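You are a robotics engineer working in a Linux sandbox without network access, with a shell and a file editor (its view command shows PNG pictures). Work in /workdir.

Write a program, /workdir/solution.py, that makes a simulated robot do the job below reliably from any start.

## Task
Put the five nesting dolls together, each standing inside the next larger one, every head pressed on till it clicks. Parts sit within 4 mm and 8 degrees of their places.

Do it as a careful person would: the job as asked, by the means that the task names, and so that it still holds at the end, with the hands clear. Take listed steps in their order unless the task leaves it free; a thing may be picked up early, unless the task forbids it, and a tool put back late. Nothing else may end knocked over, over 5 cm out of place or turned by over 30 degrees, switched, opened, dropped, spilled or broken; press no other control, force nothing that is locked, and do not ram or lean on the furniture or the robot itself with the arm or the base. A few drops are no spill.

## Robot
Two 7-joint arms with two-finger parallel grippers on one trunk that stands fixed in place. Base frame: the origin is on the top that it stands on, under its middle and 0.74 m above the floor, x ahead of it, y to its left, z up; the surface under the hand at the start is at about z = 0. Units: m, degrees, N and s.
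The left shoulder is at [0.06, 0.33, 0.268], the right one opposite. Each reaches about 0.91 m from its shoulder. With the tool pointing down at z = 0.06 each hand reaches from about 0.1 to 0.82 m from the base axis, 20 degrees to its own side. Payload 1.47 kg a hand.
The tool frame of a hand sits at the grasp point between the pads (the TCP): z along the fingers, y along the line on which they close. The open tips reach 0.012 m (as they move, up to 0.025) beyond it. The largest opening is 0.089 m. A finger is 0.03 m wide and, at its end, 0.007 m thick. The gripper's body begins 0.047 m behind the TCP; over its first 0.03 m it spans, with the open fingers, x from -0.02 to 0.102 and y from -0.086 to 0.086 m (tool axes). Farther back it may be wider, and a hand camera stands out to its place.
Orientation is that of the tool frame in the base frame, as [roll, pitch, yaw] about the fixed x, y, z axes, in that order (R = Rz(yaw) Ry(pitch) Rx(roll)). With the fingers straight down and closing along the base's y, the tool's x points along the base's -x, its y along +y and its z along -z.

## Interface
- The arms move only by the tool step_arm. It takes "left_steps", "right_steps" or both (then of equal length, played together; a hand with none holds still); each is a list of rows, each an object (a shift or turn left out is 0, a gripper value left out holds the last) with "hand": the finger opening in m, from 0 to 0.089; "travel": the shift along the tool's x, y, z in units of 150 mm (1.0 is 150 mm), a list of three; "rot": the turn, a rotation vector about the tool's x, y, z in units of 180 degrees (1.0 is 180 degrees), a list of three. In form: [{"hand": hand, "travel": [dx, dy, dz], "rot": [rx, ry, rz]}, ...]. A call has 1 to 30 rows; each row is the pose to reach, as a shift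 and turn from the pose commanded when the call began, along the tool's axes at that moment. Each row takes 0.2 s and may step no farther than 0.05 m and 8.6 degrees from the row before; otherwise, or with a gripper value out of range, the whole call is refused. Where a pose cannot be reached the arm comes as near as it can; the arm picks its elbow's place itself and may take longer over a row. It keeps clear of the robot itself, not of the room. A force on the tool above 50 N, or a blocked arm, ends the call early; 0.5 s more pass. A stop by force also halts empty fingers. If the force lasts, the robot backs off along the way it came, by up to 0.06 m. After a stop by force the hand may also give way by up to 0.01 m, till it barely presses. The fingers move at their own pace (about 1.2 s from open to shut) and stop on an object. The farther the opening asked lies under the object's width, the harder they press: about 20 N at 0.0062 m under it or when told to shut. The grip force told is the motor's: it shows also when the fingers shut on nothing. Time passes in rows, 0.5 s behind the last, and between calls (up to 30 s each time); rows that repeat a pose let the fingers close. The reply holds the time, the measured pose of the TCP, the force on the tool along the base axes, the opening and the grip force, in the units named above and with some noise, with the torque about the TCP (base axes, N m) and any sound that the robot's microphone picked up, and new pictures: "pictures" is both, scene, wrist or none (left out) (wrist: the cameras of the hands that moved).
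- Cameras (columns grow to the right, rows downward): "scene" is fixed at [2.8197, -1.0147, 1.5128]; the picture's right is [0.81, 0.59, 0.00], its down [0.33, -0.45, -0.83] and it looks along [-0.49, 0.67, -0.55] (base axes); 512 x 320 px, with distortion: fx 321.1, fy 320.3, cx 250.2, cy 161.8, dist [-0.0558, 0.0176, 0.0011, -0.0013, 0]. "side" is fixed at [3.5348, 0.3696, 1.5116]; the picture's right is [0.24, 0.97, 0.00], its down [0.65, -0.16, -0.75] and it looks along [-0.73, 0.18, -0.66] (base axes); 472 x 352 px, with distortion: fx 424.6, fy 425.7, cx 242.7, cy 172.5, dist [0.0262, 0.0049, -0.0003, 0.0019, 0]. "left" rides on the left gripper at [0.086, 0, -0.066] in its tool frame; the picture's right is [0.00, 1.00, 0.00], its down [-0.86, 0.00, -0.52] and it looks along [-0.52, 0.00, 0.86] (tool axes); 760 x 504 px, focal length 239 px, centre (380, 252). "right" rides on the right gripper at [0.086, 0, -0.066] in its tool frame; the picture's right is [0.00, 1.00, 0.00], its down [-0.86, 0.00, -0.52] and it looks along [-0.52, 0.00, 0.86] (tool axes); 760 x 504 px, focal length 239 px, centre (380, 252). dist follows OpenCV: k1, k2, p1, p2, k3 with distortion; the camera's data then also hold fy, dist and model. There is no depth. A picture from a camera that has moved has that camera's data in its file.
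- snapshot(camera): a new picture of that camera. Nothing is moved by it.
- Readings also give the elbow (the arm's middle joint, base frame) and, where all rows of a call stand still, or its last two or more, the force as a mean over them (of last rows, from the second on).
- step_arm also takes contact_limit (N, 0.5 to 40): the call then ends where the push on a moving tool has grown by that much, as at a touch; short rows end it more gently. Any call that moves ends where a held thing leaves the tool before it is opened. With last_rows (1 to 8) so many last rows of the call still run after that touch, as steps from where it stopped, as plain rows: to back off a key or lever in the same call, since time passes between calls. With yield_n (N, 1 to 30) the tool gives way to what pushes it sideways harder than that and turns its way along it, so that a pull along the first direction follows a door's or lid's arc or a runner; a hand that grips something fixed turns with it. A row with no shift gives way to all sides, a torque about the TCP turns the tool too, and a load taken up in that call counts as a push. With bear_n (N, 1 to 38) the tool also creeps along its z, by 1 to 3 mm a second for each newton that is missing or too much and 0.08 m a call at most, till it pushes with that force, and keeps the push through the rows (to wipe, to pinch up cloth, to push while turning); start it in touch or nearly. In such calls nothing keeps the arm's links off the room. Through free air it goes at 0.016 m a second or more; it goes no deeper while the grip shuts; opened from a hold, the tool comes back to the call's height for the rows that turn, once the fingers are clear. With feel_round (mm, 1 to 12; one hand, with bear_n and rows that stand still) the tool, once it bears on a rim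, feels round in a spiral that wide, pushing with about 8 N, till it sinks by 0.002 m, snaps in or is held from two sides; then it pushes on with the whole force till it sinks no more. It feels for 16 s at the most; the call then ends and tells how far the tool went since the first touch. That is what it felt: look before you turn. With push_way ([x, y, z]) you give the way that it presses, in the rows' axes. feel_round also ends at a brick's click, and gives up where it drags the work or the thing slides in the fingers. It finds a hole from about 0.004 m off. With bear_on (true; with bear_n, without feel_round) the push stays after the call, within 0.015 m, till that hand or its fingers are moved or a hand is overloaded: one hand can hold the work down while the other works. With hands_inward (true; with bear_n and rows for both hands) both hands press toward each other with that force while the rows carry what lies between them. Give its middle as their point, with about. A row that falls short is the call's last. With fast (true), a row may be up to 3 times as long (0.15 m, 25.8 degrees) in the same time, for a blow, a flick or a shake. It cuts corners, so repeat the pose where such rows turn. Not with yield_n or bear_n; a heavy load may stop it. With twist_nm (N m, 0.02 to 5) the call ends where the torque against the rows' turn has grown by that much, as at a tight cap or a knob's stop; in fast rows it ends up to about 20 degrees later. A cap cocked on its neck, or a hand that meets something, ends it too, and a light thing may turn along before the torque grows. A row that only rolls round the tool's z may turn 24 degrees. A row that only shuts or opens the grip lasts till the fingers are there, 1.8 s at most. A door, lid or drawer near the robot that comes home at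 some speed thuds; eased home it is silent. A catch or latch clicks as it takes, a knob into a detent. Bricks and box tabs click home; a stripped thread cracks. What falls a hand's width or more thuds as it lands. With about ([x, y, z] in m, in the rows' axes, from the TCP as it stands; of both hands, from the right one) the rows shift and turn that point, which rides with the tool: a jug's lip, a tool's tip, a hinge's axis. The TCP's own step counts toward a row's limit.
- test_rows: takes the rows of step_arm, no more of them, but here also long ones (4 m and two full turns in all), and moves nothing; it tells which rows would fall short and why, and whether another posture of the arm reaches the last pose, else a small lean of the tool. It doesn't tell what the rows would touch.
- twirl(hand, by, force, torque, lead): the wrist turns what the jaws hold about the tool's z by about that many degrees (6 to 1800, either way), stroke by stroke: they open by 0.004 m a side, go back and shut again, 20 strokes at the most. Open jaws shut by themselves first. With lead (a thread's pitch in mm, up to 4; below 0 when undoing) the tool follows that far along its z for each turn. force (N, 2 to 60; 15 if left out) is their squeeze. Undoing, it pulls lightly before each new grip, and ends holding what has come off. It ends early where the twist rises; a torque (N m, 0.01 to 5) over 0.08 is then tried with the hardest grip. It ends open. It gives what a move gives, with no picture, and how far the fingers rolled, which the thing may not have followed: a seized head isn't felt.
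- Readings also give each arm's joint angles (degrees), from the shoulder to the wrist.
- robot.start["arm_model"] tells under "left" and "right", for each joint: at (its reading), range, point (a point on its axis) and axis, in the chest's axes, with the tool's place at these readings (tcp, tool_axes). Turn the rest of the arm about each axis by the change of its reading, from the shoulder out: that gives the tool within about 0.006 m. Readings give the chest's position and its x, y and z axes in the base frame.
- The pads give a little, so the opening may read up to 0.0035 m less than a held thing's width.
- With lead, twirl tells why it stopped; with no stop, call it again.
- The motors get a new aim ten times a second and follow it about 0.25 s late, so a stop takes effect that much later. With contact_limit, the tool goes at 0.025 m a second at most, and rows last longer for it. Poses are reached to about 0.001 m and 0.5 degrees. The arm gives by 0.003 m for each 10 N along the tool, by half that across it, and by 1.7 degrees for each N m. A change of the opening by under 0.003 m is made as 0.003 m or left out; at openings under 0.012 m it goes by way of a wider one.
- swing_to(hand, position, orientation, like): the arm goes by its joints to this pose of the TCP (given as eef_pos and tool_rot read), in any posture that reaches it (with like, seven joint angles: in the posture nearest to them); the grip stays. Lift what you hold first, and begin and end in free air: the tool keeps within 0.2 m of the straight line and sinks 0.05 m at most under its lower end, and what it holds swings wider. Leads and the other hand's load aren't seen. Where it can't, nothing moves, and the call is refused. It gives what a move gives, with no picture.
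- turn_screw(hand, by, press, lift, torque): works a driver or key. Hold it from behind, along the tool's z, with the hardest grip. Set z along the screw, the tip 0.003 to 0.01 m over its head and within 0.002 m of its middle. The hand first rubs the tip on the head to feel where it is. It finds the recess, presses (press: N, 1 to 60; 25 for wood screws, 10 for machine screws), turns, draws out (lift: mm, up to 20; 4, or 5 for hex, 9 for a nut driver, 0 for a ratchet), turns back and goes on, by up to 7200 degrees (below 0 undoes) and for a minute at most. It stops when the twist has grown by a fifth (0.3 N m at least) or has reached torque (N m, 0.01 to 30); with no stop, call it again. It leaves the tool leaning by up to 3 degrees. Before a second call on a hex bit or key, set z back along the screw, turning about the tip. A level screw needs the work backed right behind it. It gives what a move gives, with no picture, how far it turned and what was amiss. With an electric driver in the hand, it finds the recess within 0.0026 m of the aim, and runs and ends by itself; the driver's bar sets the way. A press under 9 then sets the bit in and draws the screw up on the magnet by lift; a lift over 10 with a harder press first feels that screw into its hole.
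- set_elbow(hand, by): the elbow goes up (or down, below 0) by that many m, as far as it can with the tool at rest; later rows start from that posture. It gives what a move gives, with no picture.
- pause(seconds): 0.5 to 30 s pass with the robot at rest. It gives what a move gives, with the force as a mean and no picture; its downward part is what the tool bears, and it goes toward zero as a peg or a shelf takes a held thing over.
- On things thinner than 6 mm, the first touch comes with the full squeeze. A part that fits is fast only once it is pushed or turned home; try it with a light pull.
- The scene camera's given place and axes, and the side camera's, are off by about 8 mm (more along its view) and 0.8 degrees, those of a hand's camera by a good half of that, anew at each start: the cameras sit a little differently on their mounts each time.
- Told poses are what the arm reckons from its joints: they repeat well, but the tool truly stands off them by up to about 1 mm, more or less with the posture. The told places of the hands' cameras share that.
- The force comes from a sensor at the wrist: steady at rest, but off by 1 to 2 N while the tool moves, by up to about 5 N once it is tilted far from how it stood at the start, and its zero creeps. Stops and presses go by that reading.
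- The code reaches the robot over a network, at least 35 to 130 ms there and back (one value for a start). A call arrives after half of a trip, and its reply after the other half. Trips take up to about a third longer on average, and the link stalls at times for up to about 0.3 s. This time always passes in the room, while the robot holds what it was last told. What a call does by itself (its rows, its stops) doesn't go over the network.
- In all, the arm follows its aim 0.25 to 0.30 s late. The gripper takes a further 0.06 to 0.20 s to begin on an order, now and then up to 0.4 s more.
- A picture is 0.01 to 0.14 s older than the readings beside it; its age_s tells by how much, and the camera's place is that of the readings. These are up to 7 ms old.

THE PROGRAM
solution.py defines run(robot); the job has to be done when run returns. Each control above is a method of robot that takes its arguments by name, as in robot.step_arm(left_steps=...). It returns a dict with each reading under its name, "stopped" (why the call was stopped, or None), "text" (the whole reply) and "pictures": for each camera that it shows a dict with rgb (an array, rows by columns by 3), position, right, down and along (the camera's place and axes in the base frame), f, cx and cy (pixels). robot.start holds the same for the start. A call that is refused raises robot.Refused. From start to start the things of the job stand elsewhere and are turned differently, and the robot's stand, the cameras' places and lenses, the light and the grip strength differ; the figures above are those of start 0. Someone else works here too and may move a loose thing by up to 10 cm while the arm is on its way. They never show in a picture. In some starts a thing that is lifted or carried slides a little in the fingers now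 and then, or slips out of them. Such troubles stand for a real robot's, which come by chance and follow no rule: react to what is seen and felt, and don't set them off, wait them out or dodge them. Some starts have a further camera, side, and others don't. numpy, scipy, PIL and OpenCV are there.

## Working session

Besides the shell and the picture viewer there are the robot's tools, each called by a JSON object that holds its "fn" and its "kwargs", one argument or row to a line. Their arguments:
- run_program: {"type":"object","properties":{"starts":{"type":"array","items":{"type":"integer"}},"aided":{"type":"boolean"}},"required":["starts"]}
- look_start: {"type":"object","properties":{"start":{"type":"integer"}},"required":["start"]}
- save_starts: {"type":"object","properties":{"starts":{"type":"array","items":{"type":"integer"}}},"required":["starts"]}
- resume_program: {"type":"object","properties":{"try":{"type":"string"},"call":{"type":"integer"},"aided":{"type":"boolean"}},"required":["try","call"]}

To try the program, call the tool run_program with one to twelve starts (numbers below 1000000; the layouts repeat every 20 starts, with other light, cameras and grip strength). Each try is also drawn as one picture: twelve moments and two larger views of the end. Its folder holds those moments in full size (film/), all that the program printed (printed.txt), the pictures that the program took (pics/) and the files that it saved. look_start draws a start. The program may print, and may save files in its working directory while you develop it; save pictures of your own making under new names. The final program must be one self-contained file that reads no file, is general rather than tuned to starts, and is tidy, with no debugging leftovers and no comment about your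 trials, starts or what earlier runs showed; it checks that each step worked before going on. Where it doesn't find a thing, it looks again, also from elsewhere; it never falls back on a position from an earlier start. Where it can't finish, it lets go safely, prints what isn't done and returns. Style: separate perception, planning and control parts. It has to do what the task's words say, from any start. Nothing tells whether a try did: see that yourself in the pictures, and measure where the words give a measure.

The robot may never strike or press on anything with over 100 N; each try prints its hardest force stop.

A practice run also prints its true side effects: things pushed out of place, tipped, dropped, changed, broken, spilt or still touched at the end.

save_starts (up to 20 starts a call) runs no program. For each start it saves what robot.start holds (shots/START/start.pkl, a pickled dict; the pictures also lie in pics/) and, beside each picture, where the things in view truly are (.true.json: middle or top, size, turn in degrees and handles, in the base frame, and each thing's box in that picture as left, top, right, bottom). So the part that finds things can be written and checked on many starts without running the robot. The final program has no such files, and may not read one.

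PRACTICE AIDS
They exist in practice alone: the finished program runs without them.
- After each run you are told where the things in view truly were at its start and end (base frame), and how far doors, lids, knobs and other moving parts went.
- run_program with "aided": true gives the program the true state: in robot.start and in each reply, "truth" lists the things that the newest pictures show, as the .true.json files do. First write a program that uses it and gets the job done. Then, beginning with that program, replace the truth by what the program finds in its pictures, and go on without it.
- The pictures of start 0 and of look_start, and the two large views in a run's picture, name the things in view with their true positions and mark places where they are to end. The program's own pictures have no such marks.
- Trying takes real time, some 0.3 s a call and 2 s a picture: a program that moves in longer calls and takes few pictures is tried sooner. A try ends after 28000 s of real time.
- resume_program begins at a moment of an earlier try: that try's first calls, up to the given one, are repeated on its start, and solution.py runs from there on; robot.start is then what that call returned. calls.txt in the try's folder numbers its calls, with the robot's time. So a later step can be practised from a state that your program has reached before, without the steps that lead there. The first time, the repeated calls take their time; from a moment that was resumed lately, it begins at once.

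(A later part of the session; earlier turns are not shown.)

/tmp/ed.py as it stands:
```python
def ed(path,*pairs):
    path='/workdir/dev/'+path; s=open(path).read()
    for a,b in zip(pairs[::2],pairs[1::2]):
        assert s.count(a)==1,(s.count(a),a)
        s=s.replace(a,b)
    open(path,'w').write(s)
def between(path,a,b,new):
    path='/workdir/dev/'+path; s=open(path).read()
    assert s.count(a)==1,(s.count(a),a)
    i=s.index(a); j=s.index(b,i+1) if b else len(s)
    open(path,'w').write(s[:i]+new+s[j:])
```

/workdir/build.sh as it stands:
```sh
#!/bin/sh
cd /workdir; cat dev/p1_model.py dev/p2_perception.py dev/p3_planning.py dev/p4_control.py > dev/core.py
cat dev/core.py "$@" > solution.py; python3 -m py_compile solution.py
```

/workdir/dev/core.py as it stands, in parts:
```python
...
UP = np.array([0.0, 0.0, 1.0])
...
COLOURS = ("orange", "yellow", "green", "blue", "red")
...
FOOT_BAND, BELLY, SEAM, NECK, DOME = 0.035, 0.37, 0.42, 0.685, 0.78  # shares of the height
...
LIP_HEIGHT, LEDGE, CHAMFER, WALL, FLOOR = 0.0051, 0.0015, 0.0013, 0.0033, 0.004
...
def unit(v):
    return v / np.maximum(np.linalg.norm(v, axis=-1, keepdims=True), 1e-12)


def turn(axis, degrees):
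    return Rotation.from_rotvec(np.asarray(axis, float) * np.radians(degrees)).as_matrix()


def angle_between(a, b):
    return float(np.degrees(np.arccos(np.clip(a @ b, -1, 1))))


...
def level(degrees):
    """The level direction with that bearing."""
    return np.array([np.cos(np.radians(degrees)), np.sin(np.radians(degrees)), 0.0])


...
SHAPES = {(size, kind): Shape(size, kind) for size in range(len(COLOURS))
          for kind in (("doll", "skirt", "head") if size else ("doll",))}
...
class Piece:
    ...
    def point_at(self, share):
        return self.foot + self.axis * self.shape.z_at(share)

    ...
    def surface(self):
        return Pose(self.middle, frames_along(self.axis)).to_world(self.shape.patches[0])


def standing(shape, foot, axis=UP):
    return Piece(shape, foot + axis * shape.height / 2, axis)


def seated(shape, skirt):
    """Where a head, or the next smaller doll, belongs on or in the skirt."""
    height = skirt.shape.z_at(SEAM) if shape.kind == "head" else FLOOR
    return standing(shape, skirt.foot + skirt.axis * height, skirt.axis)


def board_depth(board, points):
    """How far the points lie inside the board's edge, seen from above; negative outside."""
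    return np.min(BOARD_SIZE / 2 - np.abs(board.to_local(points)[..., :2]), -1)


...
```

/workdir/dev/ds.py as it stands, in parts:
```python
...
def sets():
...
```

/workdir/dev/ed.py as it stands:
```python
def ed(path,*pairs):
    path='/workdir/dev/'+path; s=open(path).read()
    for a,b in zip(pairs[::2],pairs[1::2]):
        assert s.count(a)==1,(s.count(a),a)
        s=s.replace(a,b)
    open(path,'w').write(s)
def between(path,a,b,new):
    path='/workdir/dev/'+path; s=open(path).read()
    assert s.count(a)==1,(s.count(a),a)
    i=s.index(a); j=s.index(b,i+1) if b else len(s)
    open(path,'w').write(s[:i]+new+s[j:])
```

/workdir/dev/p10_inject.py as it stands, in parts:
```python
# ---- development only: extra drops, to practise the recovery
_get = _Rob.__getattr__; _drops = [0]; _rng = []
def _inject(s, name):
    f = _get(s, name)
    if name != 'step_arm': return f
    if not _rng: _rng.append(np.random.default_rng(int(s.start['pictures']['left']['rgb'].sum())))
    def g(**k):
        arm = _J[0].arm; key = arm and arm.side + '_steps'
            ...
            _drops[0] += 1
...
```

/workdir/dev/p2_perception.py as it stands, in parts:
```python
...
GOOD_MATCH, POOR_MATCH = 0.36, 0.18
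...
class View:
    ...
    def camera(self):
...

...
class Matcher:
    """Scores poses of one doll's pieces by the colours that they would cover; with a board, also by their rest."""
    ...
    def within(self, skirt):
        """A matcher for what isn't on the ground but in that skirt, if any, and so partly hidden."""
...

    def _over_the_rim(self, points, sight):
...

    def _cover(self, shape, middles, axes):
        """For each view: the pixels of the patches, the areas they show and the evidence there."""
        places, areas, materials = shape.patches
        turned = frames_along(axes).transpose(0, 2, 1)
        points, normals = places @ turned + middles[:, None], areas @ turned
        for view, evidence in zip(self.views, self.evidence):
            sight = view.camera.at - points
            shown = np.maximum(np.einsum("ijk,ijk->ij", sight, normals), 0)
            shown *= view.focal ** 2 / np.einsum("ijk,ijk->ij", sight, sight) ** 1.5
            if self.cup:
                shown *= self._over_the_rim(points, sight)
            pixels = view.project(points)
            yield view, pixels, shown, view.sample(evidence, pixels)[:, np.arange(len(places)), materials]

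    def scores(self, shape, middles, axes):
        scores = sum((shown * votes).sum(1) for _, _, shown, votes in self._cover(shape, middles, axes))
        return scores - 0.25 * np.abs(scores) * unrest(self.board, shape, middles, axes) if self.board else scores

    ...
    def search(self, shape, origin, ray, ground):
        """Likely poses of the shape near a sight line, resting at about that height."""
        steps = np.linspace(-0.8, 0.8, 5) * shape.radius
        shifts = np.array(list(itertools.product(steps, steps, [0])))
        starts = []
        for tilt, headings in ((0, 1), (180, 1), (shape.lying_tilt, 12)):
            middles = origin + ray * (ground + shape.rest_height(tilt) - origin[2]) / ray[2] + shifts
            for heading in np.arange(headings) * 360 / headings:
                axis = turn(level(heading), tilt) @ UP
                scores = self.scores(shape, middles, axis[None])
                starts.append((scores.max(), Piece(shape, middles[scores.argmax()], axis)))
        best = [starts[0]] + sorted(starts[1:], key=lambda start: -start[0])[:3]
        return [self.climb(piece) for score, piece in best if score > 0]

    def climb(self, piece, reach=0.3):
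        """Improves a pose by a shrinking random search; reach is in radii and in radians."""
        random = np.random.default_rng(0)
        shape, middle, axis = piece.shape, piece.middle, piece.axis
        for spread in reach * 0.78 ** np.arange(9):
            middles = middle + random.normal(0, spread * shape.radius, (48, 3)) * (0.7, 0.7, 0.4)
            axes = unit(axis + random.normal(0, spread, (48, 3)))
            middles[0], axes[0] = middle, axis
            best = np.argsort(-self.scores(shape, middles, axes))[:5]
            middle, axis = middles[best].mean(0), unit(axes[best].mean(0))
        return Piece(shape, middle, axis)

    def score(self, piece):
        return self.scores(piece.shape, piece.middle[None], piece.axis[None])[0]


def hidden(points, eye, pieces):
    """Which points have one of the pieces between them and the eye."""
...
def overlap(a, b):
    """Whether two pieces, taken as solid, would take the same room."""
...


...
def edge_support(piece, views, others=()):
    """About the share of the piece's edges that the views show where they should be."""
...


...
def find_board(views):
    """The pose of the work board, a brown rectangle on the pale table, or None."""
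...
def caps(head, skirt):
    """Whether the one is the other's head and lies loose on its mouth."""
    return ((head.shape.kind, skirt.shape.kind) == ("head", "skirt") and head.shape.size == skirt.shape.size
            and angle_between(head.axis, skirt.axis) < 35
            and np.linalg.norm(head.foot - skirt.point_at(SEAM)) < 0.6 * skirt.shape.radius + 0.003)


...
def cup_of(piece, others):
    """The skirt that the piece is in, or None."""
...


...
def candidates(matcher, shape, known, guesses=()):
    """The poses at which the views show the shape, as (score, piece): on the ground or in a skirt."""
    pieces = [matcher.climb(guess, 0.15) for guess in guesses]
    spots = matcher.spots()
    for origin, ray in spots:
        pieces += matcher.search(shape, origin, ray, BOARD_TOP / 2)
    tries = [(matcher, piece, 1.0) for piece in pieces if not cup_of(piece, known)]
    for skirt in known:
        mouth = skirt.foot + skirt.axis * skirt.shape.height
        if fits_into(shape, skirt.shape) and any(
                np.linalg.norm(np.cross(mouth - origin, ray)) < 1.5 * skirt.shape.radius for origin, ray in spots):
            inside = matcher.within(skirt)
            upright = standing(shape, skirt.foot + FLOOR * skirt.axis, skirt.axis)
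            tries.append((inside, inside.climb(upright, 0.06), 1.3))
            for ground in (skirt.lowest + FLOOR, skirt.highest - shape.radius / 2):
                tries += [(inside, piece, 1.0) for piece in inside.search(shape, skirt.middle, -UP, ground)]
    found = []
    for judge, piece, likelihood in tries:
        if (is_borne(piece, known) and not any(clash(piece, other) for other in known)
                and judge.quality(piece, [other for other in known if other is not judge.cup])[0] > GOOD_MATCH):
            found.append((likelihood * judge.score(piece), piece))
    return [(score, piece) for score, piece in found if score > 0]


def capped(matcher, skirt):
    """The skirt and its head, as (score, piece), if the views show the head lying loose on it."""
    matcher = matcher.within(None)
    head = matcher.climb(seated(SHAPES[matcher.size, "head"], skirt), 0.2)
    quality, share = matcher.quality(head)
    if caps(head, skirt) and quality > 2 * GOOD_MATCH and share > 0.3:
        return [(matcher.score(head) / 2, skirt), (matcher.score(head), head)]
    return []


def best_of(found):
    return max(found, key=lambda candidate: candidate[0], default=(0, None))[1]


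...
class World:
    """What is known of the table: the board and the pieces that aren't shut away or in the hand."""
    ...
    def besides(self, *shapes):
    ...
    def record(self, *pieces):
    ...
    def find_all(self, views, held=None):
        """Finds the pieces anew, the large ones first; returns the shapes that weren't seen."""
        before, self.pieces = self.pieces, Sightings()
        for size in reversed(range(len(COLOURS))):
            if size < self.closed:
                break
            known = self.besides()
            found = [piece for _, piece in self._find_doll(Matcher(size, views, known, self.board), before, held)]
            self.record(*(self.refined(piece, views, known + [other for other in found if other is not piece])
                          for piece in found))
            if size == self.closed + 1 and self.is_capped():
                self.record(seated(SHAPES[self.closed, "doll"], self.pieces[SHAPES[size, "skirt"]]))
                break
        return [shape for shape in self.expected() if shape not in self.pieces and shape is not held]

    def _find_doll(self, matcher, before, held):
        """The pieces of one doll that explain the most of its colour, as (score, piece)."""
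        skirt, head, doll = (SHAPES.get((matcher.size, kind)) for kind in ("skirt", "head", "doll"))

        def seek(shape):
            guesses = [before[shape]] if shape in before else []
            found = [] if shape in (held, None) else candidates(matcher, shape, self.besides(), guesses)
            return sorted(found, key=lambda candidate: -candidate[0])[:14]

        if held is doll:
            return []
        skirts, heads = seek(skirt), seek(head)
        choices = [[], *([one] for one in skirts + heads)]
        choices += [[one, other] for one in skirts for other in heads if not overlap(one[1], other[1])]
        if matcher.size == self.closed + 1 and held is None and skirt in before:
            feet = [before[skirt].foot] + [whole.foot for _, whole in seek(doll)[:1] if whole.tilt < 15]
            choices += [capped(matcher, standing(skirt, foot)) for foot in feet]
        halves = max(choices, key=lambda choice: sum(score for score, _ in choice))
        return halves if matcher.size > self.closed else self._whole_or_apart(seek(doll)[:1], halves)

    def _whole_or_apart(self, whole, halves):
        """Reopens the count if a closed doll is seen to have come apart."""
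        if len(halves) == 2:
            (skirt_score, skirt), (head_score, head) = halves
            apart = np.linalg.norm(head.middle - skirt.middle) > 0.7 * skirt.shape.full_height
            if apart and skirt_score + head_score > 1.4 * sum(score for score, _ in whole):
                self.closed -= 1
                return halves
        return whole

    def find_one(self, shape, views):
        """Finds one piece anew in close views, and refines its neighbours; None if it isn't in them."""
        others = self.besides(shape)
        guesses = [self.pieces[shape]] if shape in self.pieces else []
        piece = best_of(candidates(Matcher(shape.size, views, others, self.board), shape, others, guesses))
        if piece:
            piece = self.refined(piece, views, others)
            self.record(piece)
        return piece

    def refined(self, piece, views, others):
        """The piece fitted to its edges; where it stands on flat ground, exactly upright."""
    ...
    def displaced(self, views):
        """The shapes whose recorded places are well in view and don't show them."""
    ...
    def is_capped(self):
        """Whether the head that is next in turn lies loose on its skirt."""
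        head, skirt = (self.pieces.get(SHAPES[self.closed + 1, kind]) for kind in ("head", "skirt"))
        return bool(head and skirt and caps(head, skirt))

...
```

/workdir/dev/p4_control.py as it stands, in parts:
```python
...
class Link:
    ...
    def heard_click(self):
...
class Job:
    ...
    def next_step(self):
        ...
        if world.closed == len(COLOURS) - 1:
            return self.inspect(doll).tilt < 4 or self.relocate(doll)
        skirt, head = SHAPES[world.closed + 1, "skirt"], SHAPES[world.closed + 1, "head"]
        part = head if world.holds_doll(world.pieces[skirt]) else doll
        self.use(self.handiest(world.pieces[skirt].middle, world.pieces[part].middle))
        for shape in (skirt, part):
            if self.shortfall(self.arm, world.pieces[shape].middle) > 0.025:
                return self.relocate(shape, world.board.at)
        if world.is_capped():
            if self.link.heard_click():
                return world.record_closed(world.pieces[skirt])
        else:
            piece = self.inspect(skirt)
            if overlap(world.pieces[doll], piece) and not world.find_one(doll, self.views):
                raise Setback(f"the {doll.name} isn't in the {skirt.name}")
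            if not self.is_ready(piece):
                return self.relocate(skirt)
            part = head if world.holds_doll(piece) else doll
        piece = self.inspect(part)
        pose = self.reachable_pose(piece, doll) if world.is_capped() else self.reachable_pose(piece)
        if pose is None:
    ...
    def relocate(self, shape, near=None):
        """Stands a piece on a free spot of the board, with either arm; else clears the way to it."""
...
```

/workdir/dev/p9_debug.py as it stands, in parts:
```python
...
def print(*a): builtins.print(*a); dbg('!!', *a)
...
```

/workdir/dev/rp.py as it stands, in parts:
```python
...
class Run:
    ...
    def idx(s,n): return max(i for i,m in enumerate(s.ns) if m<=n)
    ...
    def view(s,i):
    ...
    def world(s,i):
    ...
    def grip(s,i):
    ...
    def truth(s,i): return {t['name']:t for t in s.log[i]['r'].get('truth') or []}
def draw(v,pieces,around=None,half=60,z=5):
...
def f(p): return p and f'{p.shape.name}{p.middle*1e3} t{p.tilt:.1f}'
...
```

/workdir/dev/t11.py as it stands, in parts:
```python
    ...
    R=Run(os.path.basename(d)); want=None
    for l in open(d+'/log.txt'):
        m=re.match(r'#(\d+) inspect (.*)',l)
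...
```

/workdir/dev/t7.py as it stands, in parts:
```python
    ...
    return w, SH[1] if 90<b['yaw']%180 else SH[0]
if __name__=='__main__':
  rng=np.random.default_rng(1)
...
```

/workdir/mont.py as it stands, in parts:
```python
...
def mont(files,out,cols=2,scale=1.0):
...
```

```bash
cd /workdir && cat > /tmp/e.py <<'EOF'
from ed import *
between('p2_perception.py','def capped(matcher, skirt):','def best_of(found):','''def total_score(found):
    return sum(score for score, _ in found)


def capped(matcher, skirt):
    """The skirt and its head, as (score, piece), if the views show the head loose on it, square or aslant."""
    matcher, shape, options = matcher.within(None), SHAPES[matcher.size, "head"], []
    for tilt, heading in [(0, 0), *itertools.product((15, 30, 45), range(0, 360, 20))]:
        axis = turn(level(heading), tilt) @ UP
        head = standing(shape, skirt.point_at(SEAM) + CHAMFER * UP + 0.45 * shape.radius * axis * (1, 1, 0), axis)
        options.append([(matcher.score(skirt, [head]), skirt), (matcher.score(head) * (0.9 if tilt else 1), head)])
    best = max(options, key=total_score)
    quality, share = matcher.quality(best[1][1])
    return best if quality > 1.5 * GOOD_MATCH and share > 0.3 else []


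''')
ed('p2_perception.py','''    def score(self, piece):
        return self.scores(piece.shape, piece.middle[None], piece.axis[None])[0]
''','''    def score(self, piece, others=()):
        """The score of one pose, without the parts that the other pieces hide."""
        return self.scores(piece.shape, piece.middle[None], piece.axis[None], others)[0]
''','''    def _cover(self, shape, middles, axes):''','''    def _cover(self, shape, middles, axes, others=()):''',
'''                shown *= self._over_the_rim(points, sight)
''','''                shown *= self._over_the_rim(points, sight)
            if others:
                shown *= ~hidden(points.reshape(-1, 3), view.camera.at, others).reshape(shown.shape)
''','''    def scores(self, shape, middles, axes):
        scores = sum((shown * votes).sum(1) for _, _, shown, votes in self._cover(shape, middles, axes))
''','''    def scores(self, shape, middles, axes, others=()):
        scores = sum((shown * votes).sum(1) for _, _, shown, votes in self._cover(shape, middles, axes, others))
''','angle_between(head.axis, skirt.axis) < 35','angle_between(head.axis, skirt.axis) < 60',
'''    tries = [(matcher, piece, 1.0) for piece in pieces if not cup_of(piece, known)]
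''','''    tries = [(matcher, piece, 1.15 if piece in guesses else 1.0) for piece in (*guesses, *pieces)
             if not cup_of(piece, known)]
''','''            feet = [before[skirt].foot] + [whole.foot for _, whole in seek(doll)[:1] if whole.tilt < 15]
            choices += [capped(matcher, standing(skirt, foot)) for foot in feet]
        halves = max(choices, key=lambda choice: sum(score for score, _ in choice))
''','''            wholes = [self.refined(whole, matcher.views, self.besides()) for _, whole in seek(doll)[:1]]
            choices += [capped(matcher, standing(skirt, piece.foot))
                        for piece in (before[skirt], *wholes) if piece.tilt < 5]
        halves = max(choices, key=total_score)
''','''            (skirt_score, skirt), (head_score, head) = halves
''','''            (_, skirt), (_, head) = halves
''','''skirt_score + head_score > 1.4 * sum(score for score, _ in whole)''','total_score(halves) > 1.4 * total_score(whole)',
'''        guesses = [self.pieces[shape]] if shape in self.pieces else []
        piece = best_of(candidates(Matcher(shape.size, views, others, self.board), shape, others, guesses))
''','''        matcher = Matcher(shape.size, views, others, self.board)
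        guesses = [self.pieces[shape]] if shape in self.pieces else []
        found = candidates(matcher, shape, others, guesses)
        for guess, other in itertools.product(guesses, others):
            if caps(guess, other):
                found = capped(matcher, other)[1:] or found
        piece = best_of(found)
''')
EOF
./py /tmp/e.py && ./build.sh dev/p9_debug.py dev/p10_inject.py && cat > /tmp/a.py <<'EOF'
from rp import *
ims=[]
def tr(R,i,size): return [(np.array(R.truth(i)[COLOURS[size]+' doll '+k]['centre'])*1e3,R.truth(i)[COLOURS[size]+' doll '+k]['tilt']) for k in ('skirt','head') if COLOURS[size]+' doll '+k in R.truth(i)]
for run,n,size in (('015_start61',96,1),('015_start61',206,1),('015_start61',221,1),('015_start61',306,1),('015_start63',267,2),('015_start63',282,2),('015_start69',300,3),('015_start69',315,3)):
    R=Run(run); i=R.idx(n)+1; vs=[R.view(i+k) for k in range(3)]; w=R.world(i); sk=w.pieces[SHAPES[size,'skirt']]
    if sk.tilt>5: w.record(standing(sk.shape,np.array([.4054,-.1563,.007])))
    print(run,R.ns[i],tr(R,i,size))
    miss=w.find_all(vs); ps=[w.pieces.get(SHAPES[size,k]) for k in ('skirt','head')]
    print('   ',[s.name for s in miss],[f(p) for p in ps],w.is_capped())
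    ims+=[draw(vs[0],[p for p in ps if p],sk.middle,45,3)]
    if w.is_capped():
        cv=[R.view(i+3),R.view(i+4)]; h=w.find_one(SHAPES[size,'head'],cv); print('    close',f(h),[s.name for s in w.displaced(cv)],w.is_capped())
        ims+=[draw(v,[p for p in (h,ps[0]) if p],sk.middle+UP*.01,67,2) for v in cv]
mont(ims,'v/a.png',7)
EOF
time ./py /tmp/a.py
```

```text
015_start61 99 [(array([ 406., -156.,   20.]), 0), (array([ 444., -167.,   21.]), 0)]
    [] ['yellow skirt[ 404.9 -156.9   20.2] t0.0', 'yellow head[ 442.8 -168.5   21.6] t0.0'] False
015_start61 209 [(array([ 406., -156.,   20.]), 0), (array([ 411., -142.,   38.]), 47)]
    [] ['yellow skirt[ 405.1 -156.9   19.6] t0.0', 'yellow head[ 409.6 -144.6   41.6] t31.8'] True
    close yellow head[ 411.  -142.2   38.9] t44.9 [] True
015_start61 224 [(array([ 406., -156.,   20.]), 0), (array([ 411., -142.,   38.]), 47)]
    [] ['yellow skirt[ 404.7 -155.6   22.7] t49.9', 'yellow head[ 411.3 -143.1   41.7] t37.9'] False
015_start61 309 [(array([ 406., -156.,   20.]), 0), (array([384., -76.,  21.]), 0)]
    [] ['yellow skirt[ 404.8 -156.8   20.4] t0.0', 'yellow head[382.9 -77.2  21.6] t0.0'] False
015_start63 270 [(array([ 93., 140.,  17.]), 0), (array([ 93., 140.,  50.]), 0)]
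    [] ['green skirt[ 92.9 140.2  17.1] t0.0', 'green head[ 92.9 140.4  49.7] t1.1'] True
    close green head[ 93.7 140.   50.4] t1.1 [] True
015_start63 285 [(array([ 93., 140.,  17.]), 0), (array([ 93., 140.,  50.]), 0)]
    [] ['green skirt[ 93.2 140.1  17.1] t0.0', 'green head[ 93.6 140.4  50.4] t0.8'] True
    close green head[ 93.4 139.7  50.4] t0.4 [] True
015_start69 303 [(array([194., -67.,  29.]), 0), (array([195., -67.,  75.]), 0)]
    [] ['blue skirt[192.9 -67.8  30. ] t0.0', 'blue head[194.  -67.9  76. ] t1.3'] True
    close blue head[193.8 -67.6  75.6] t2.6 [] True
015_start69 318 [(array([194., -67.,  29.]), 0), (array([195., -67.,  75.]), 0)]
    [] ['blue skirt[192.  -68.   28.5] t0.0', 'blue head[194.2 -68.1  75.5] t3.4'] True
    close blue head[193.4 -67.9  76. ] t2.0 [] True
real	0m32.242s
user	0m32.276s
sys	0m0.245s
```

View /workdir/v/a.png

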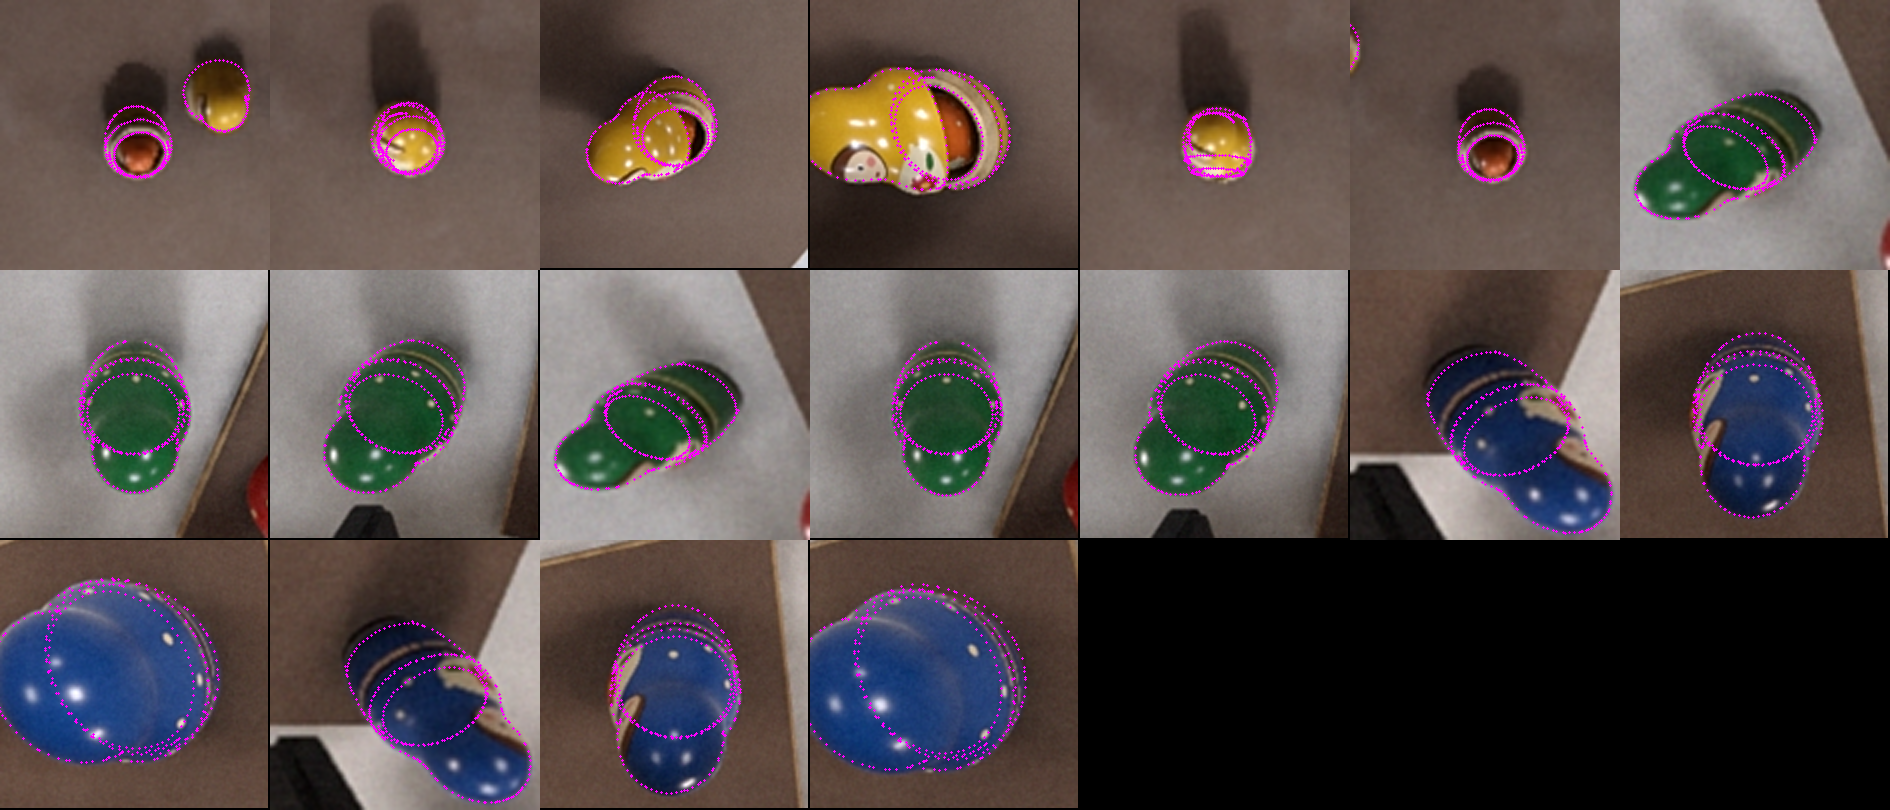

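```bash
cd /workdir && cat > /tmp/e.py <<'EOF'
from ed import *
ed('p2_perception.py','''def capped(matcher, skirt):''','''def paired(one, other, views):
    """Two candidates together, each with its score cut by the share of it that the other hides."""
    return [(score * np.mean([~hidden(piece.surface(), view.camera.at, [cover]) for view in views]), piece)
            for (score, piece), (_, cover) in ((one, other), (other, one))]


def capped(matcher, skirt):''','''        choices += [[one, other] for one in skirts for other in heads if not overlap(one[1], other[1])]
''','''        choices += [paired(one, other, matcher.views) for one, other in itertools.product(skirts, heads)
                    if not overlap(one[1], other[1])]
''')
EOF
./py /tmp/e.py && ./build.sh dev/p9_debug.py dev/p10_inject.py && time ./py /tmp/a.py; cat dev/t4.py dev/t6.py
```

```text
015_start61 99 [(array([ 406., -156.,   20.]), 0), (array([ 444., -167.,   21.]), 0)]
    [] ['yellow skirt[ 404.9 -156.9   20.2] t0.0', 'yellow head[ 442.8 -168.5   21.6] t0.0'] False
015_start61 209 [(array([ 406., -156.,   20.]), 0), (array([ 411., -142.,   38.]), 47)]
    [] ['yellow skirt[ 405.1 -156.9   19.6] t0.0', 'yellow head[ 409.6 -144.6   41.6] t31.8'] True
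    close yellow head[ 411.  -142.2   38.9] t44.9 [] True
015_start61 224 [(array([ 406., -156.,   20.]), 0), (array([ 411., -142.,   38.]), 47)]
    [] ['yellow skirt[ 405.2 -156.4   19.8] t0.0', 'yellow head[ 414.7 -145.6   45.7] t29.9'] True
    close yellow head[ 411.1 -142.2   39.2] t45.8 [] True
015_start61 309 [(array([ 406., -156.,   20.]), 0), (array([384., -76.,  21.]), 0)]
    [] ['yellow skirt[ 404.8 -156.8   20.4] t0.0', 'yellow head[382.9 -77.2  21.6] t0.0'] False
015_start63 270 [(array([ 93., 140.,  17.]), 0), (array([ 93., 140.,  50.]), 0)]
    [] ['green skirt[ 92.9 140.2  17.1] t0.0', 'green head[ 92.9 140.4  49.7] t1.1'] True
    close green head[ 93.7 140.   50.4] t1.1 [] True
015_start63 285 [(array([ 93., 140.,  17.]), 0), (array([ 93., 140.,  50.]), 0)]
    [] ['green skirt[ 93.2 140.1  17.1] t0.0', 'green head[ 93.6 140.4  50.4] t0.8'] True
    close green head[ 93.4 139.7  50.4] t0.4 [] True
015_start69 303 [(array([194., -67.,  29.]), 0), (array([195., -67.,  75.]), 0)]
    [] ['blue skirt[192.9 -67.8  30. ] t0.0', 'blue head[194.  -67.9  76. ] t1.3'] True
    close blue head[193.8 -67.6  75.6] t2.6 [] True
015_start69 318 [(array([194., -67.,  29.]), 0), (array([195., -67.,  75.]), 0)]
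    [] ['blue skirt[192.  -68.   28.5] t0.0', 'blue head[194.2 -68.1  75.5] t3.4'] True
    close blue head[193.4 -67.9  76. ] t2.0 [] True
from ds import *
import time
for d,V,P in sets():
    w=World(find_board(V[:3])); t0=time.time(); miss=w.find_all(V[:3]); t1=time.time()
    print(d,[s.name for s in miss],'%.1fs'%(t1-t0),[(f(w.pieces[p.shape]),f(p)) for p in P if p.shape in w.pieces and (np.linalg.norm(w.pieces[p.shape].middle-p.middle)>0.003 or angle_between(w.pieces[p.shape].axis,p.axis)>6)])
    q=[(round(Matcher(p.shape.size,[v]).quality(p,w.besides(p.shape))[0],2),p.shape.name,i) for p in P for i,v in enumerate(V) if Matcher(p.shape.size,[v]).quality(p,w.besides(p.shape))[1]>0.4]
    print('   ',sorted(q)[:3])
from rp import *
import time
R=Run(sys.argv[1]); g=None
for i in range(len(R.log)):
    g0=R.grip(i)
    if not g0: g=None; continue
    g=g or g0; v=R.view(i); s=g.load.shape
    t=R.truth(i).get('orange baby doll' if s.size==0 else f'{COLOURS[s.size]} doll {"head" if s.kind=="doll" else s.kind}')
    mid=lambda p: p.point_at(.71) if s.kind=='doll' and s.size else p.middle
    t0=time.time(); l=fit_load(g.load,g.share,v); p=l.carried_by(v.tool)
    print(R.ns[i],s.name,'moved',(mid(l)-mid(g.load))*1e3,'p%.0f t%.0f'%(angle_between(l.axis,-UP),p.tilt),t and ('err(tool)',(mid(l)-v.tool.to_local(np.array(t['centre'])))*1e3,t['tilt']),'q%.2f'%Matcher(s.size,[v]).quality(p)[0],'%.1fs'%(time.time()-t0))
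    g=replace(g,load=l)
real	0m28.537s
user	0m28.638s
sys	0m0.208s
```

```bash
cd /workdir && nproc && cat > dev/t13.py <<'EOF'
"""Regression: every survey and every close inspection of the logged runs, against the truth."""
from rp import *
import re, multiprocessing as mp
def tname(s): return 'orange baby doll' if s.size==0 else f'{COLOURS[s.size]} doll {"head" if s.kind=="doll" else s.kind}'
def bad(p,T,lim,deg):
    t=T.get(tname(p.shape))
    if not t: return None
    m=p.point_at(.71) if p.shape.kind=='doll' and p.shape.size else p.middle
    if np.linalg.norm(m-t['centre'])>lim or abs(p.tilt-t['tilt'])>deg: return f'{f(p)} err{(m-t["centre"])*1e3} T{t["tilt"]}'
def one(name):
    cv2.setNumThreads(1)
    R=Run(name); out=[]; a=None; n=0
    for l in open(R.dir+'/log.txt'):
        m=re.match(r'#(\d+)\s+(\w+)',l)
        if not m: continue
        if m[2]=='survey' and '#' not in l[2:]: a=int(m[1])
        elif m[2]=='find_all' and a is not None and n<9:
            ii=[i for i,k in enumerate(R.ns) if a<k<=int(m[1])]; a=None
            if not ii or R.grip(ii[0]): continue
            n+=1; w=R.world(ii[0]); T={}
            for i in ii: T.update(R.truth(i))
            miss=w.find_all([R.view(i) for i in ii])
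            b=[x for x in (bad(p,T,0.005,12) for p in w.pieces.values()) if x]
            if b or miss: out.append(f'  {name} #{m[1]} {[s.name for s in miss]} {b}')
    return n,out
if __name__=='__main__':
    names=[os.path.basename(d) for p in sys.argv[1:] for d in sorted(glob.glob(f'/workdir/runs/{p}*'))]
    with mp.Pool(4) as P: res=P.map(one,names,1)
    print(sum(n for n,_ in res),'surveys')
    for _,o in res:
        for l in o: print(re.sub(' +',' ',l)[:260])
EOF
export OMP_NUM_THREADS=1 OPENBLAS_NUM_THREADS=1; time ./py dev/t13.py 011 012 013 015; ./py dev/t6.py 012_start41 | head -30
```

```text
2
79 surveys
 011_start0 #302 ['red skirt'] []
 011_start3 #92 [] ['orange doll[311.8 88.4 26.2] t18.1 err[-1.2 -1.6 0.2] T0']
 012_start50 #104 [] ['orange doll[ 337.7 -136.3 25.3] t12.6 err[-0.3 -0.3 -0.7] T0']
 012_start50 #133 [] ['orange doll[ 338.7 -136.3 26. ] t12.9 err[ 0.7 -0.3 -0. ] T0']
 012_start50 #162 [] ['orange doll[ 338.4 -137.1 26.7] t12.3 err[ 0.4 -1.1 0.7] T0']
 013_start57 #308 ['red head'] []
 013_start57 #342 ['green doll', 'blue skirt', 'red head'] ['blue head[ 134.2 -162.6 27.5] t94.7 err[ -1.8 11.4 -47.5] T0']
 013_start57 #376 ['green doll', 'blue skirt', 'red head'] ['blue head[ 132.9 -171.5 37.7] t89.1 err[ -3.1 2.5 -37.3] T0']
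 013_start57 #410 ['green doll', 'blue skirt', 'red head'] ['blue head[ 132.9 -171.9 38.7] t88.9 err[ -3.1 2.1 -36.3] T0']
 013_start57 #444 ['green doll', 'blue skirt', 'red head'] ['blue head[ 132.2 -171.5 36.5] t86.7 err[ -3.8 2.5 -38.5] T0']
 013_start57 #478 ['green doll', 'blue skirt', 'red head'] ['blue head[ 132.9 -171.9 39. ] t89.7 err[ -3.1 2.1 -36. ] T0']
 013_start57 #512 ['green doll', 'blue skirt', 'red head'] ['blue head[ 132.8 -171.9 38.5] t88.8 err[ -3.2 2.1 -36.5] T0']
 013_start57 #546 ['green doll', 'blue skirt', 'red head'] ['blue head[ 132.6 -171.9 38.3] t89.4 err[ -3.4 2.1 -36.7] T0']
 013_start61 #226 ['yellow doll', 'green skirt'] ['green head[295.4 99.2 21.2] t92.3 err[ 2.4 -0.8 -35.8] T0']
 013_start61 #260 ['yellow doll', 'green skirt'] ['green head[296.8 96.8 22.6] t87.5 err[ 3.8 -3.2 -34.4] T0']
 013_start61 #296 ['yellow doll', 'green skirt'] ['green head[295.7 99.3 21.1] t94.2 err[ 2.7 -0.7 -35.9] T0']
 013_start61 #330 ['yellow doll', 'green skirt'] ['green head[295.3 99.5 20.7] t93.2 err[ 2.3 -0.5 -36.3] T0']
 013_start61 #366 ['yellow doll', 'green skirt'] ['green head[296.1 99.1 21.2] t92.8 err[ 3.1 -0.9 -35.8] T0']
 013_start61 #400 ['yellow doll', 'green skirt'] ['green head[295.8 98.8 20. ] t90.5 err[ 2.8 -1.2 -37. ] T0']
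 013_start61 #434 ['yellow doll', 'green skirt'] ['green head[282.8 103. 24.3] t15.5 err[-10.2 3. -32.7] T0']
 013_start61 #468 ['yellow doll', 'green skirt'] ['green head[282.1 102.5 23.8] t15.5 err[-10.9 2.5 -33.2] T0']
 015_start61 #120 ['yellow skirt'] ['orange doll[ 402.7 -161.3 25.6] t16.5 err[-2.3 -6.3 -0.4] T0']
 015_start61 #154 [] ['yellow skirt[ 404.4 -156.9 19.4] t42.7 err[-1.6 -0.9 -0.6] T0', 'orange doll[ 402.8 -160. 26.4] t11.8 err[-2.2 -5. 0.4] T0']
 015_start61 #169 ['yellow skirt'] ['orange doll[ 402.6 -161.1 25.7] t15.1 err[-2.4 -6.1 -0.3] T0']
 015_start61 #215 [] ['yellow head[ 414.8 -144.7 44.4] t34.6 err[ 3.8 -2.7 6.4] T47']
 015_start61 #230 [] ['yellow head[ 414.7 -145.6 45.7] t29.9 err[ 3.7 -3.6 7.7] T47']
 015_start61 #245 [] ['yellow head[ 414.8 -143.8 43.6] t39.0 err[ 3.8 -1.8 5.6] T47']
 015_start61 #260 [] ['yellow head[ 414.5 -145.9 45.5] t29.2 err[ 3.5 -3.9 7.5] T47']
 015_start66 #145 [] ['orange doll[ 548.3 -213.8 26. ] t12.4 err[ 1.3 -0.8 -0. ] T0']
55 orange doll moved [ 0.  -0.   0.3] p0 t0 ('err(tool)', array([ 1. ,  0.5, -1. ]), 1) q0.94 0.0s
57 orange doll moved [ 0.  -0.   0.1] p0 t0 ('err(tool)', array([ 0.6, -0.1, -0.6]), 1) q0.95 0.0s
88 yellow head moved [0.  0.  0.3] p0 t0 ('err(tool)', array([ 0.7, -0. , -0.9]), 1) q0.94 0.0s
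90 yellow head moved [ 0.  -0.   0.4] p0 t0 ('err(tool)', array([-0.2,  0.3, -0.8]), 1) q0.95 0.0s
113 green skirt moved [ 0.4 -0.1 -0.3] p0 t0 ('err(tool)', array([ 0.8,  0.2, -0.1]), 0) q0.90 0.4s
143 yellow doll moved [ 0.1 -0.   0.6] p0 t0 ('err(tool)', array([ 0.3,  0.3, -0.8]), 0) q0.82 0.0s
145 yellow doll moved [ 0.  -0.   0.1] p0 t0 ('err(tool)', array([ 0.6, -0.2, -0.1]), 0) q0.89 0.0s
177 green head moved [-0.1 -0.  -0.4] p0 t0 ('err(tool)', array([ 1.2, -0.4, -1.6]), 0) q0.90 0.0s
179 green head moved [-0. -0.  0.] p0 t0 ('err(tool)', array([ 1.4, -0.5, -1.9]), 0) q0.91 0.0s
202 blue skirt moved [0.1 0.  0.3] p0 t0 ('err(tool)', array([ 0.2, -0.1,  0. ]), 0) q0.86 0.4s
233 green doll moved [ 0.  -0.   0.1] p0 t0 ('err(tool)', array([ 0.5,  0.4, -0.8]), 0) q0.95 0.0s
235 green doll moved [ 0. -0.  0.] p0 t0 ('err(tool)', array([ 0.7,  0.3, -0.8]), 0) q0.95 0.0s
267 blue head moved [ 0.1 -0.   0.6] p0 t0 ('err(tool)', array([ 0.4, -0.3, -0.8]), 0) q0.98 0.0s
269 blue head moved [ 0.  -0.   0.1] p0 t0 ('err(tool)', array([ 0.3, -0.1, -1.1]), 0) q0.98 0.0s
292 red skirt moved [ 0.5 -0.2  0.7] p1 t1 ('err(tool)', array([ 1.2, -0. , -0.8]), 1) q0.90 0.4s
322 blue doll moved [0.  0.  0.1] p0 t0 ('err(tool)', array([ 0.5,  0.1, -0.3]), 1) q0.98 0.0s
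324 blue doll moved [ 0. -0.  0.] p0 t0 ('err(tool)', array([ 0.3, -0.3, -0.4]), 1) q0.99 0.0s
356 red head moved [ 0.  -0.   0.2] p0 t0 ('err(tool)', array([-0.2,  0.1, -1.2]), 0) q0.97 0.1s
358 red head moved [ 0. -0. -0.] p0 t0 ('err(tool)', array([-0.1, -0.6, -0.6]), 0) q0.97 0.1s
real	2m24.140s
user	4m33.846s
sys	0m2.345s
```

```bash
cd /workdir && cat > /tmp/e.py <<'EOF'
from ed import *
ed('p2_perception.py','''        return [self.climb(piece) for score, piece in best if score > 0]

    def climb(self, piece, reach=0.3):
''','''        return ([self.climb(piece) for score, piece in best if score > 0]
                + [self.climb(piece, tilting=False) for score, piece in best[:1] if score > 0])

    def climb(self, piece, reach=0.3, tilting=True):
''','axes = unit(axis + random.normal(0, spread, (48, 3)))','axes = unit(axis + random.normal(0, spread, (48, 3)) * tilting)',
'''            if size == self.closed + 1 and self.is_capped():
                self.record(seated(SHAPES[self.closed, "doll"], self.pieces[SHAPES[size, "skirt"]]))
                break
''','''        doll = SHAPES[self.closed, "doll"]
        if self.is_capped() and doll not in self.pieces:
            self.record(seated(doll, self.pieces[SHAPES[self.closed + 1, "skirt"]]))
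''','''held is None and skirt in before:''','held is None:','''                        for piece in (before[skirt], *wholes) if piece.tilt < 5]''','''                        for piece in (before.get(skirt), *wholes) if piece and piece.tilt < 5]''',
'''(self.pieces.get(SHAPES[self.closed + 1, kind]) for kind in ("head", "skirt"))''','''(self.pieces.get(SHAPES.get((self.closed + 1, kind))) for kind in ("head", "skirt"))''')
ed('p4_control.py','''        if world.is_capped():
            if self.link.heard_click():
''','''        if world.is_capped():
            if part is doll:
                return self.relocate(head)
            if self.link.heard_click():
''')
EOF
./py /tmp/e.py && ./build.sh dev/p9_debug.py dev/p10_inject.py; export OMP_NUM_THREADS=1 OPENBLAS_NUM_THREADS=1; sed -i 's/Pool(4)/Pool(2)/' dev/t13.py; time ./py dev/t13.py 011 012 013 015; ./py dev/t4.py
```

```text
79 surveys
 011_start0 #302 ['red skirt'] []
 011_start3 #92 [] ['orange doll[311.8 88.4 26.2] t18.1 err[-1.2 -1.6 0.2] T0']
 012_start50 #104 [] ['orange doll[ 337.7 -136.3 25.3] t12.6 err[-0.3 -0.3 -0.7] T0']
 012_start50 #133 [] ['orange doll[ 338.7 -136.3 26. ] t12.9 err[ 0.7 -0.3 -0. ] T0']
 012_start50 #162 [] ['orange doll[ 338.4 -137.1 26.7] t12.3 err[ 0.4 -1.1 0.7] T0']
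 013_start57 #308 ['red head'] []
 013_start57 #342 ['green doll', 'blue skirt', 'red head'] ['blue head[ 134.2 -162.6 27.5] t94.7 err[ -1.8 11.4 -47.5] T0']
 013_start57 #376 ['green doll', 'blue skirt', 'red head'] ['blue head[ 132.9 -171.5 37.7] t89.1 err[ -3.1 2.5 -37.3] T0']
 013_start57 #410 ['green doll', 'blue skirt', 'red head'] ['blue head[ 132.9 -171.9 38.7] t88.9 err[ -3.1 2.1 -36.3] T0']
 013_start57 #444 ['green doll', 'blue skirt', 'red head'] ['blue head[ 132.2 -171.5 36.5] t86.7 err[ -3.8 2.5 -38.5] T0']
 013_start57 #478 ['green doll', 'blue skirt', 'red head'] ['blue head[ 132.9 -171.9 39. ] t89.7 err[ -3.1 2.1 -36. ] T0']
 013_start57 #512 ['green doll', 'blue skirt', 'red head'] ['blue head[ 132.8 -171.9 38.5] t88.8 err[ -3.2 2.1 -36.5] T0']
 013_start57 #546 ['green doll', 'blue skirt', 'red head'] ['blue head[ 132.6 -171.9 38.3] t89.4 err[ -3.4 2.1 -36.7] T0']
 015_start61 #215 [] ['yellow head[ 414.8 -144.7 44.4] t34.6 err[ 3.8 -2.7 6.4] T47', 'orange doll[486.6 -29.8 19.9] t10.0 err[ 80.6 124.2 -7.1] T9']
 015_start61 #230 [] ['yellow head[ 414.7 -145.6 45.7] t29.9 err[ 3.7 -3.6 7.7] T47', 'orange doll[478.9 -24.5 21. ] t22.3 err[ 72.9 129.5 -6. ] T9']
 015_start61 #245 [] ['yellow head[ 414.8 -143.8 43.6] t39.0 err[ 3.8 -1.8 5.6] T47', 'orange doll[485.2 -29. 21.4] t20.9 err[ 79.2 125. -5.6] T9']
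 015_start61 #260 [] ['yellow head[ 414.5 -145.9 45.5] t29.2 err[ 3.5 -3.9 7.5] T47', 'orange doll[485.1 -30.5 21.4] t15.2 err[ 79.1 123.5 -5.6] T9']
 015_start66 #145 [] ['orange doll[ 548.3 -213.8 26. ] t12.4 err[ 1.3 -0.8 -0. ] T0']
runs/006_start0 [] 3.7s []
    [(np.float64(0.6), 'blue skirt', 2), (np.float64(0.66), 'blue skirt', 0), (np.float64(0.66), 'red skirt', 6)]
runs/006_start14 [] 4.0s []
    [(np.float64(0.61), 'blue skirt', 6), (np.float64(0.63), 'orange doll', 3), (np.float64(0.64), 'green head', 7)]
runs/006_start15 [] 5.5s []
    [(np.float64(0.61), 'red head', 3), (np.float64(0.63), 'blue skirt', 0), (np.float64(0.63), 'red skirt', 6)]
runs/006_start19 [] 4.6s []
    [(np.float64(0.58), 'blue head', 5), (np.float64(0.63), 'red head', 1), (np.float64(0.68), 'blue skirt', 0)]
runs/006_start7 [] 4.8s []
    [(np.float64(0.53), 'blue head', 8), (np.float64(0.54), 'blue head', 2), (np.float64(0.56), 'blue head', 4)]
runs/006_start9 [] 4.2s [('green head[ 201.9 -167.9   24. ] t12.8', 'green head[ 207.9 -167.4   16.7] t111.6')]
    [(np.float64(0.43), 'green head', 5), (np.float64(0.54), 'green head', 4), (np.float64(0.54), 'green head', 6)]
008 [] 5.2s []
    [(np.float64(0.58), 'red head', 0), (np.float64(0.6), 'red head', 6), (np.float64(0.61), 'red head', 9)]
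real	2m46.123s
user	5m13.398s
sys	0m2.086s
```

```bash
cd /workdir && cat dev/ds.py; cat > /tmp/b.py <<'EOF'
from ds import *
ims=[]
def show(m,w,vs,known,size,kinds):
    def d(p): q=w.refined(p,vs,known); return f'{f(p)} s{m.score(p):.0f} q{m.quality(p,known)[0]:.2f} e{edge_support(p,vs,known):.2f} -> {q.middle*1e3} t{q.tilt:.0f} s{m.score(q):.0f} e{edge_support(q,vs,known):.2f}'
    for kind in kinds:
        c=sorted(candidates(m,SHAPES[size,kind],known),key=lambda c:-c[0]); seen=[]
        for s,p in c:
            if len(seen)<3 and all(np.linalg.norm(p.middle-q.middle)>.01 or angle_between(p.axis,q.axis)>50 for q in seen): seen.append(p); print('   ',d(p))
for d,V,P in sets():
    if 'start9' in d:
        w=World(find_board(V[:3])); known=[p for p in P if p.shape.size>2]; m=Matcher(2,V[:3],known,w.board); show(m,w,V[:3],known,2,['head'])
        ims+=[draw(v,[],np.array([.205,-.167,.02]),45,3) for v in V[:3]]
R=Run('013_start57'); ii=[i for i,k in enumerate(R.ns) if 312<k<=342]; vs=[R.view(i) for i in ii]; w=R.world(ii[0]); known=[p for p in w.besides() if p.shape.size>3]
m=Matcher(3,vs,known,w.board); show(m,w,vs,known,3,['head','doll']); print(board_depth(w.board,np.array([.136,-.174,0])), R.truth(ii[0]).get('blue doll skirt'))
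ims+=[draw(v,[],np.array([.136,-.174,.04]),45,3) for v in vs]
mont(ims,'v/a.png',7)
EOF
./py /tmp/b.py
```

```text
from rp import *
def tp(r,h): return Pose(np.array(r[h+'_eef_pos']),Rotation.from_euler('xyz',r[h+'_tool_rot'],degrees=True).as_matrix())
def sets():
    cal=pickle.load(open('/workdir/dev/cal.pkl','rb'))
    for d,(corr,P) in cal.items():
        log=pickle.load(open('/workdir/'+d+'/log.pkl','rb')); h=log[2][1]
        m=Mount(log[2][2]['pictures'][h],tp(log[2][2],h)); m.correct(corr)
        V=[]
        for tag,hh,r in log:
            if hh==h and h in (r.get('pictures') or {}):
                v=View(r['pictures'][h],m,tp(r,h),r[h+'_width']); v.rgb=r['pictures'][h]['rgb']; v.tag=tag; V.append(v)
        yield d,V,[up(p) for p in P]
    R=Run('008_start13'); yield '008',[R.view(i) for i in range(11)],R.world(10).besides()
    green head[ 201.6 -169.1   22.7] t10.7 s712 q0.62 e0.46 -> [ 201.9 -167.9   24. ] t13 s655 e0.75
    green head[672.2 188.2  18.6] t178.0 s689 q0.70 e0.27 -> [673.1 190.3  15.6] t177 s599 e0.32
    green head[ 210.5 -165.6   17.8] t95.3 s650 q0.61 e0.33 -> [ 206.8 -167.7   14.6] t99 s602 e0.42
    blue head[ 132.7 -162.8   27.3] t97.7 s23334 q0.96 e0.30 -> [ 133.4 -160.9   26.3] t90 s19635 e0.53
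    blue head[ 123.5 -158.1   37. ] t4.1 s21867 q1.00 e0.11 -> [ 126.6 -162.4   50.1] t14 s18669 e0.46
    blue doll[ 135.8 -172.8   53. ] t0.0 s27628 q0.90 e0.34 -> [ 132.3 -168.8   52.8] t0 s23694 e0.48
    blue doll[ 121.1 -151.6   31.1] t88.8 s23279 q0.91 e0.20 -> [ 121.7 -152.    22.4] t80 s16814 e0.37
0.03380499273524054 {'name': 'blue doll skirt', 'centre': [0.136, -0.174, 0.029], 'size': [0.05, 0.05, 0.044], 'yaw': 148.0, 'tilt': 0, 'foot_top_z': [0.007, 0.052]}
```

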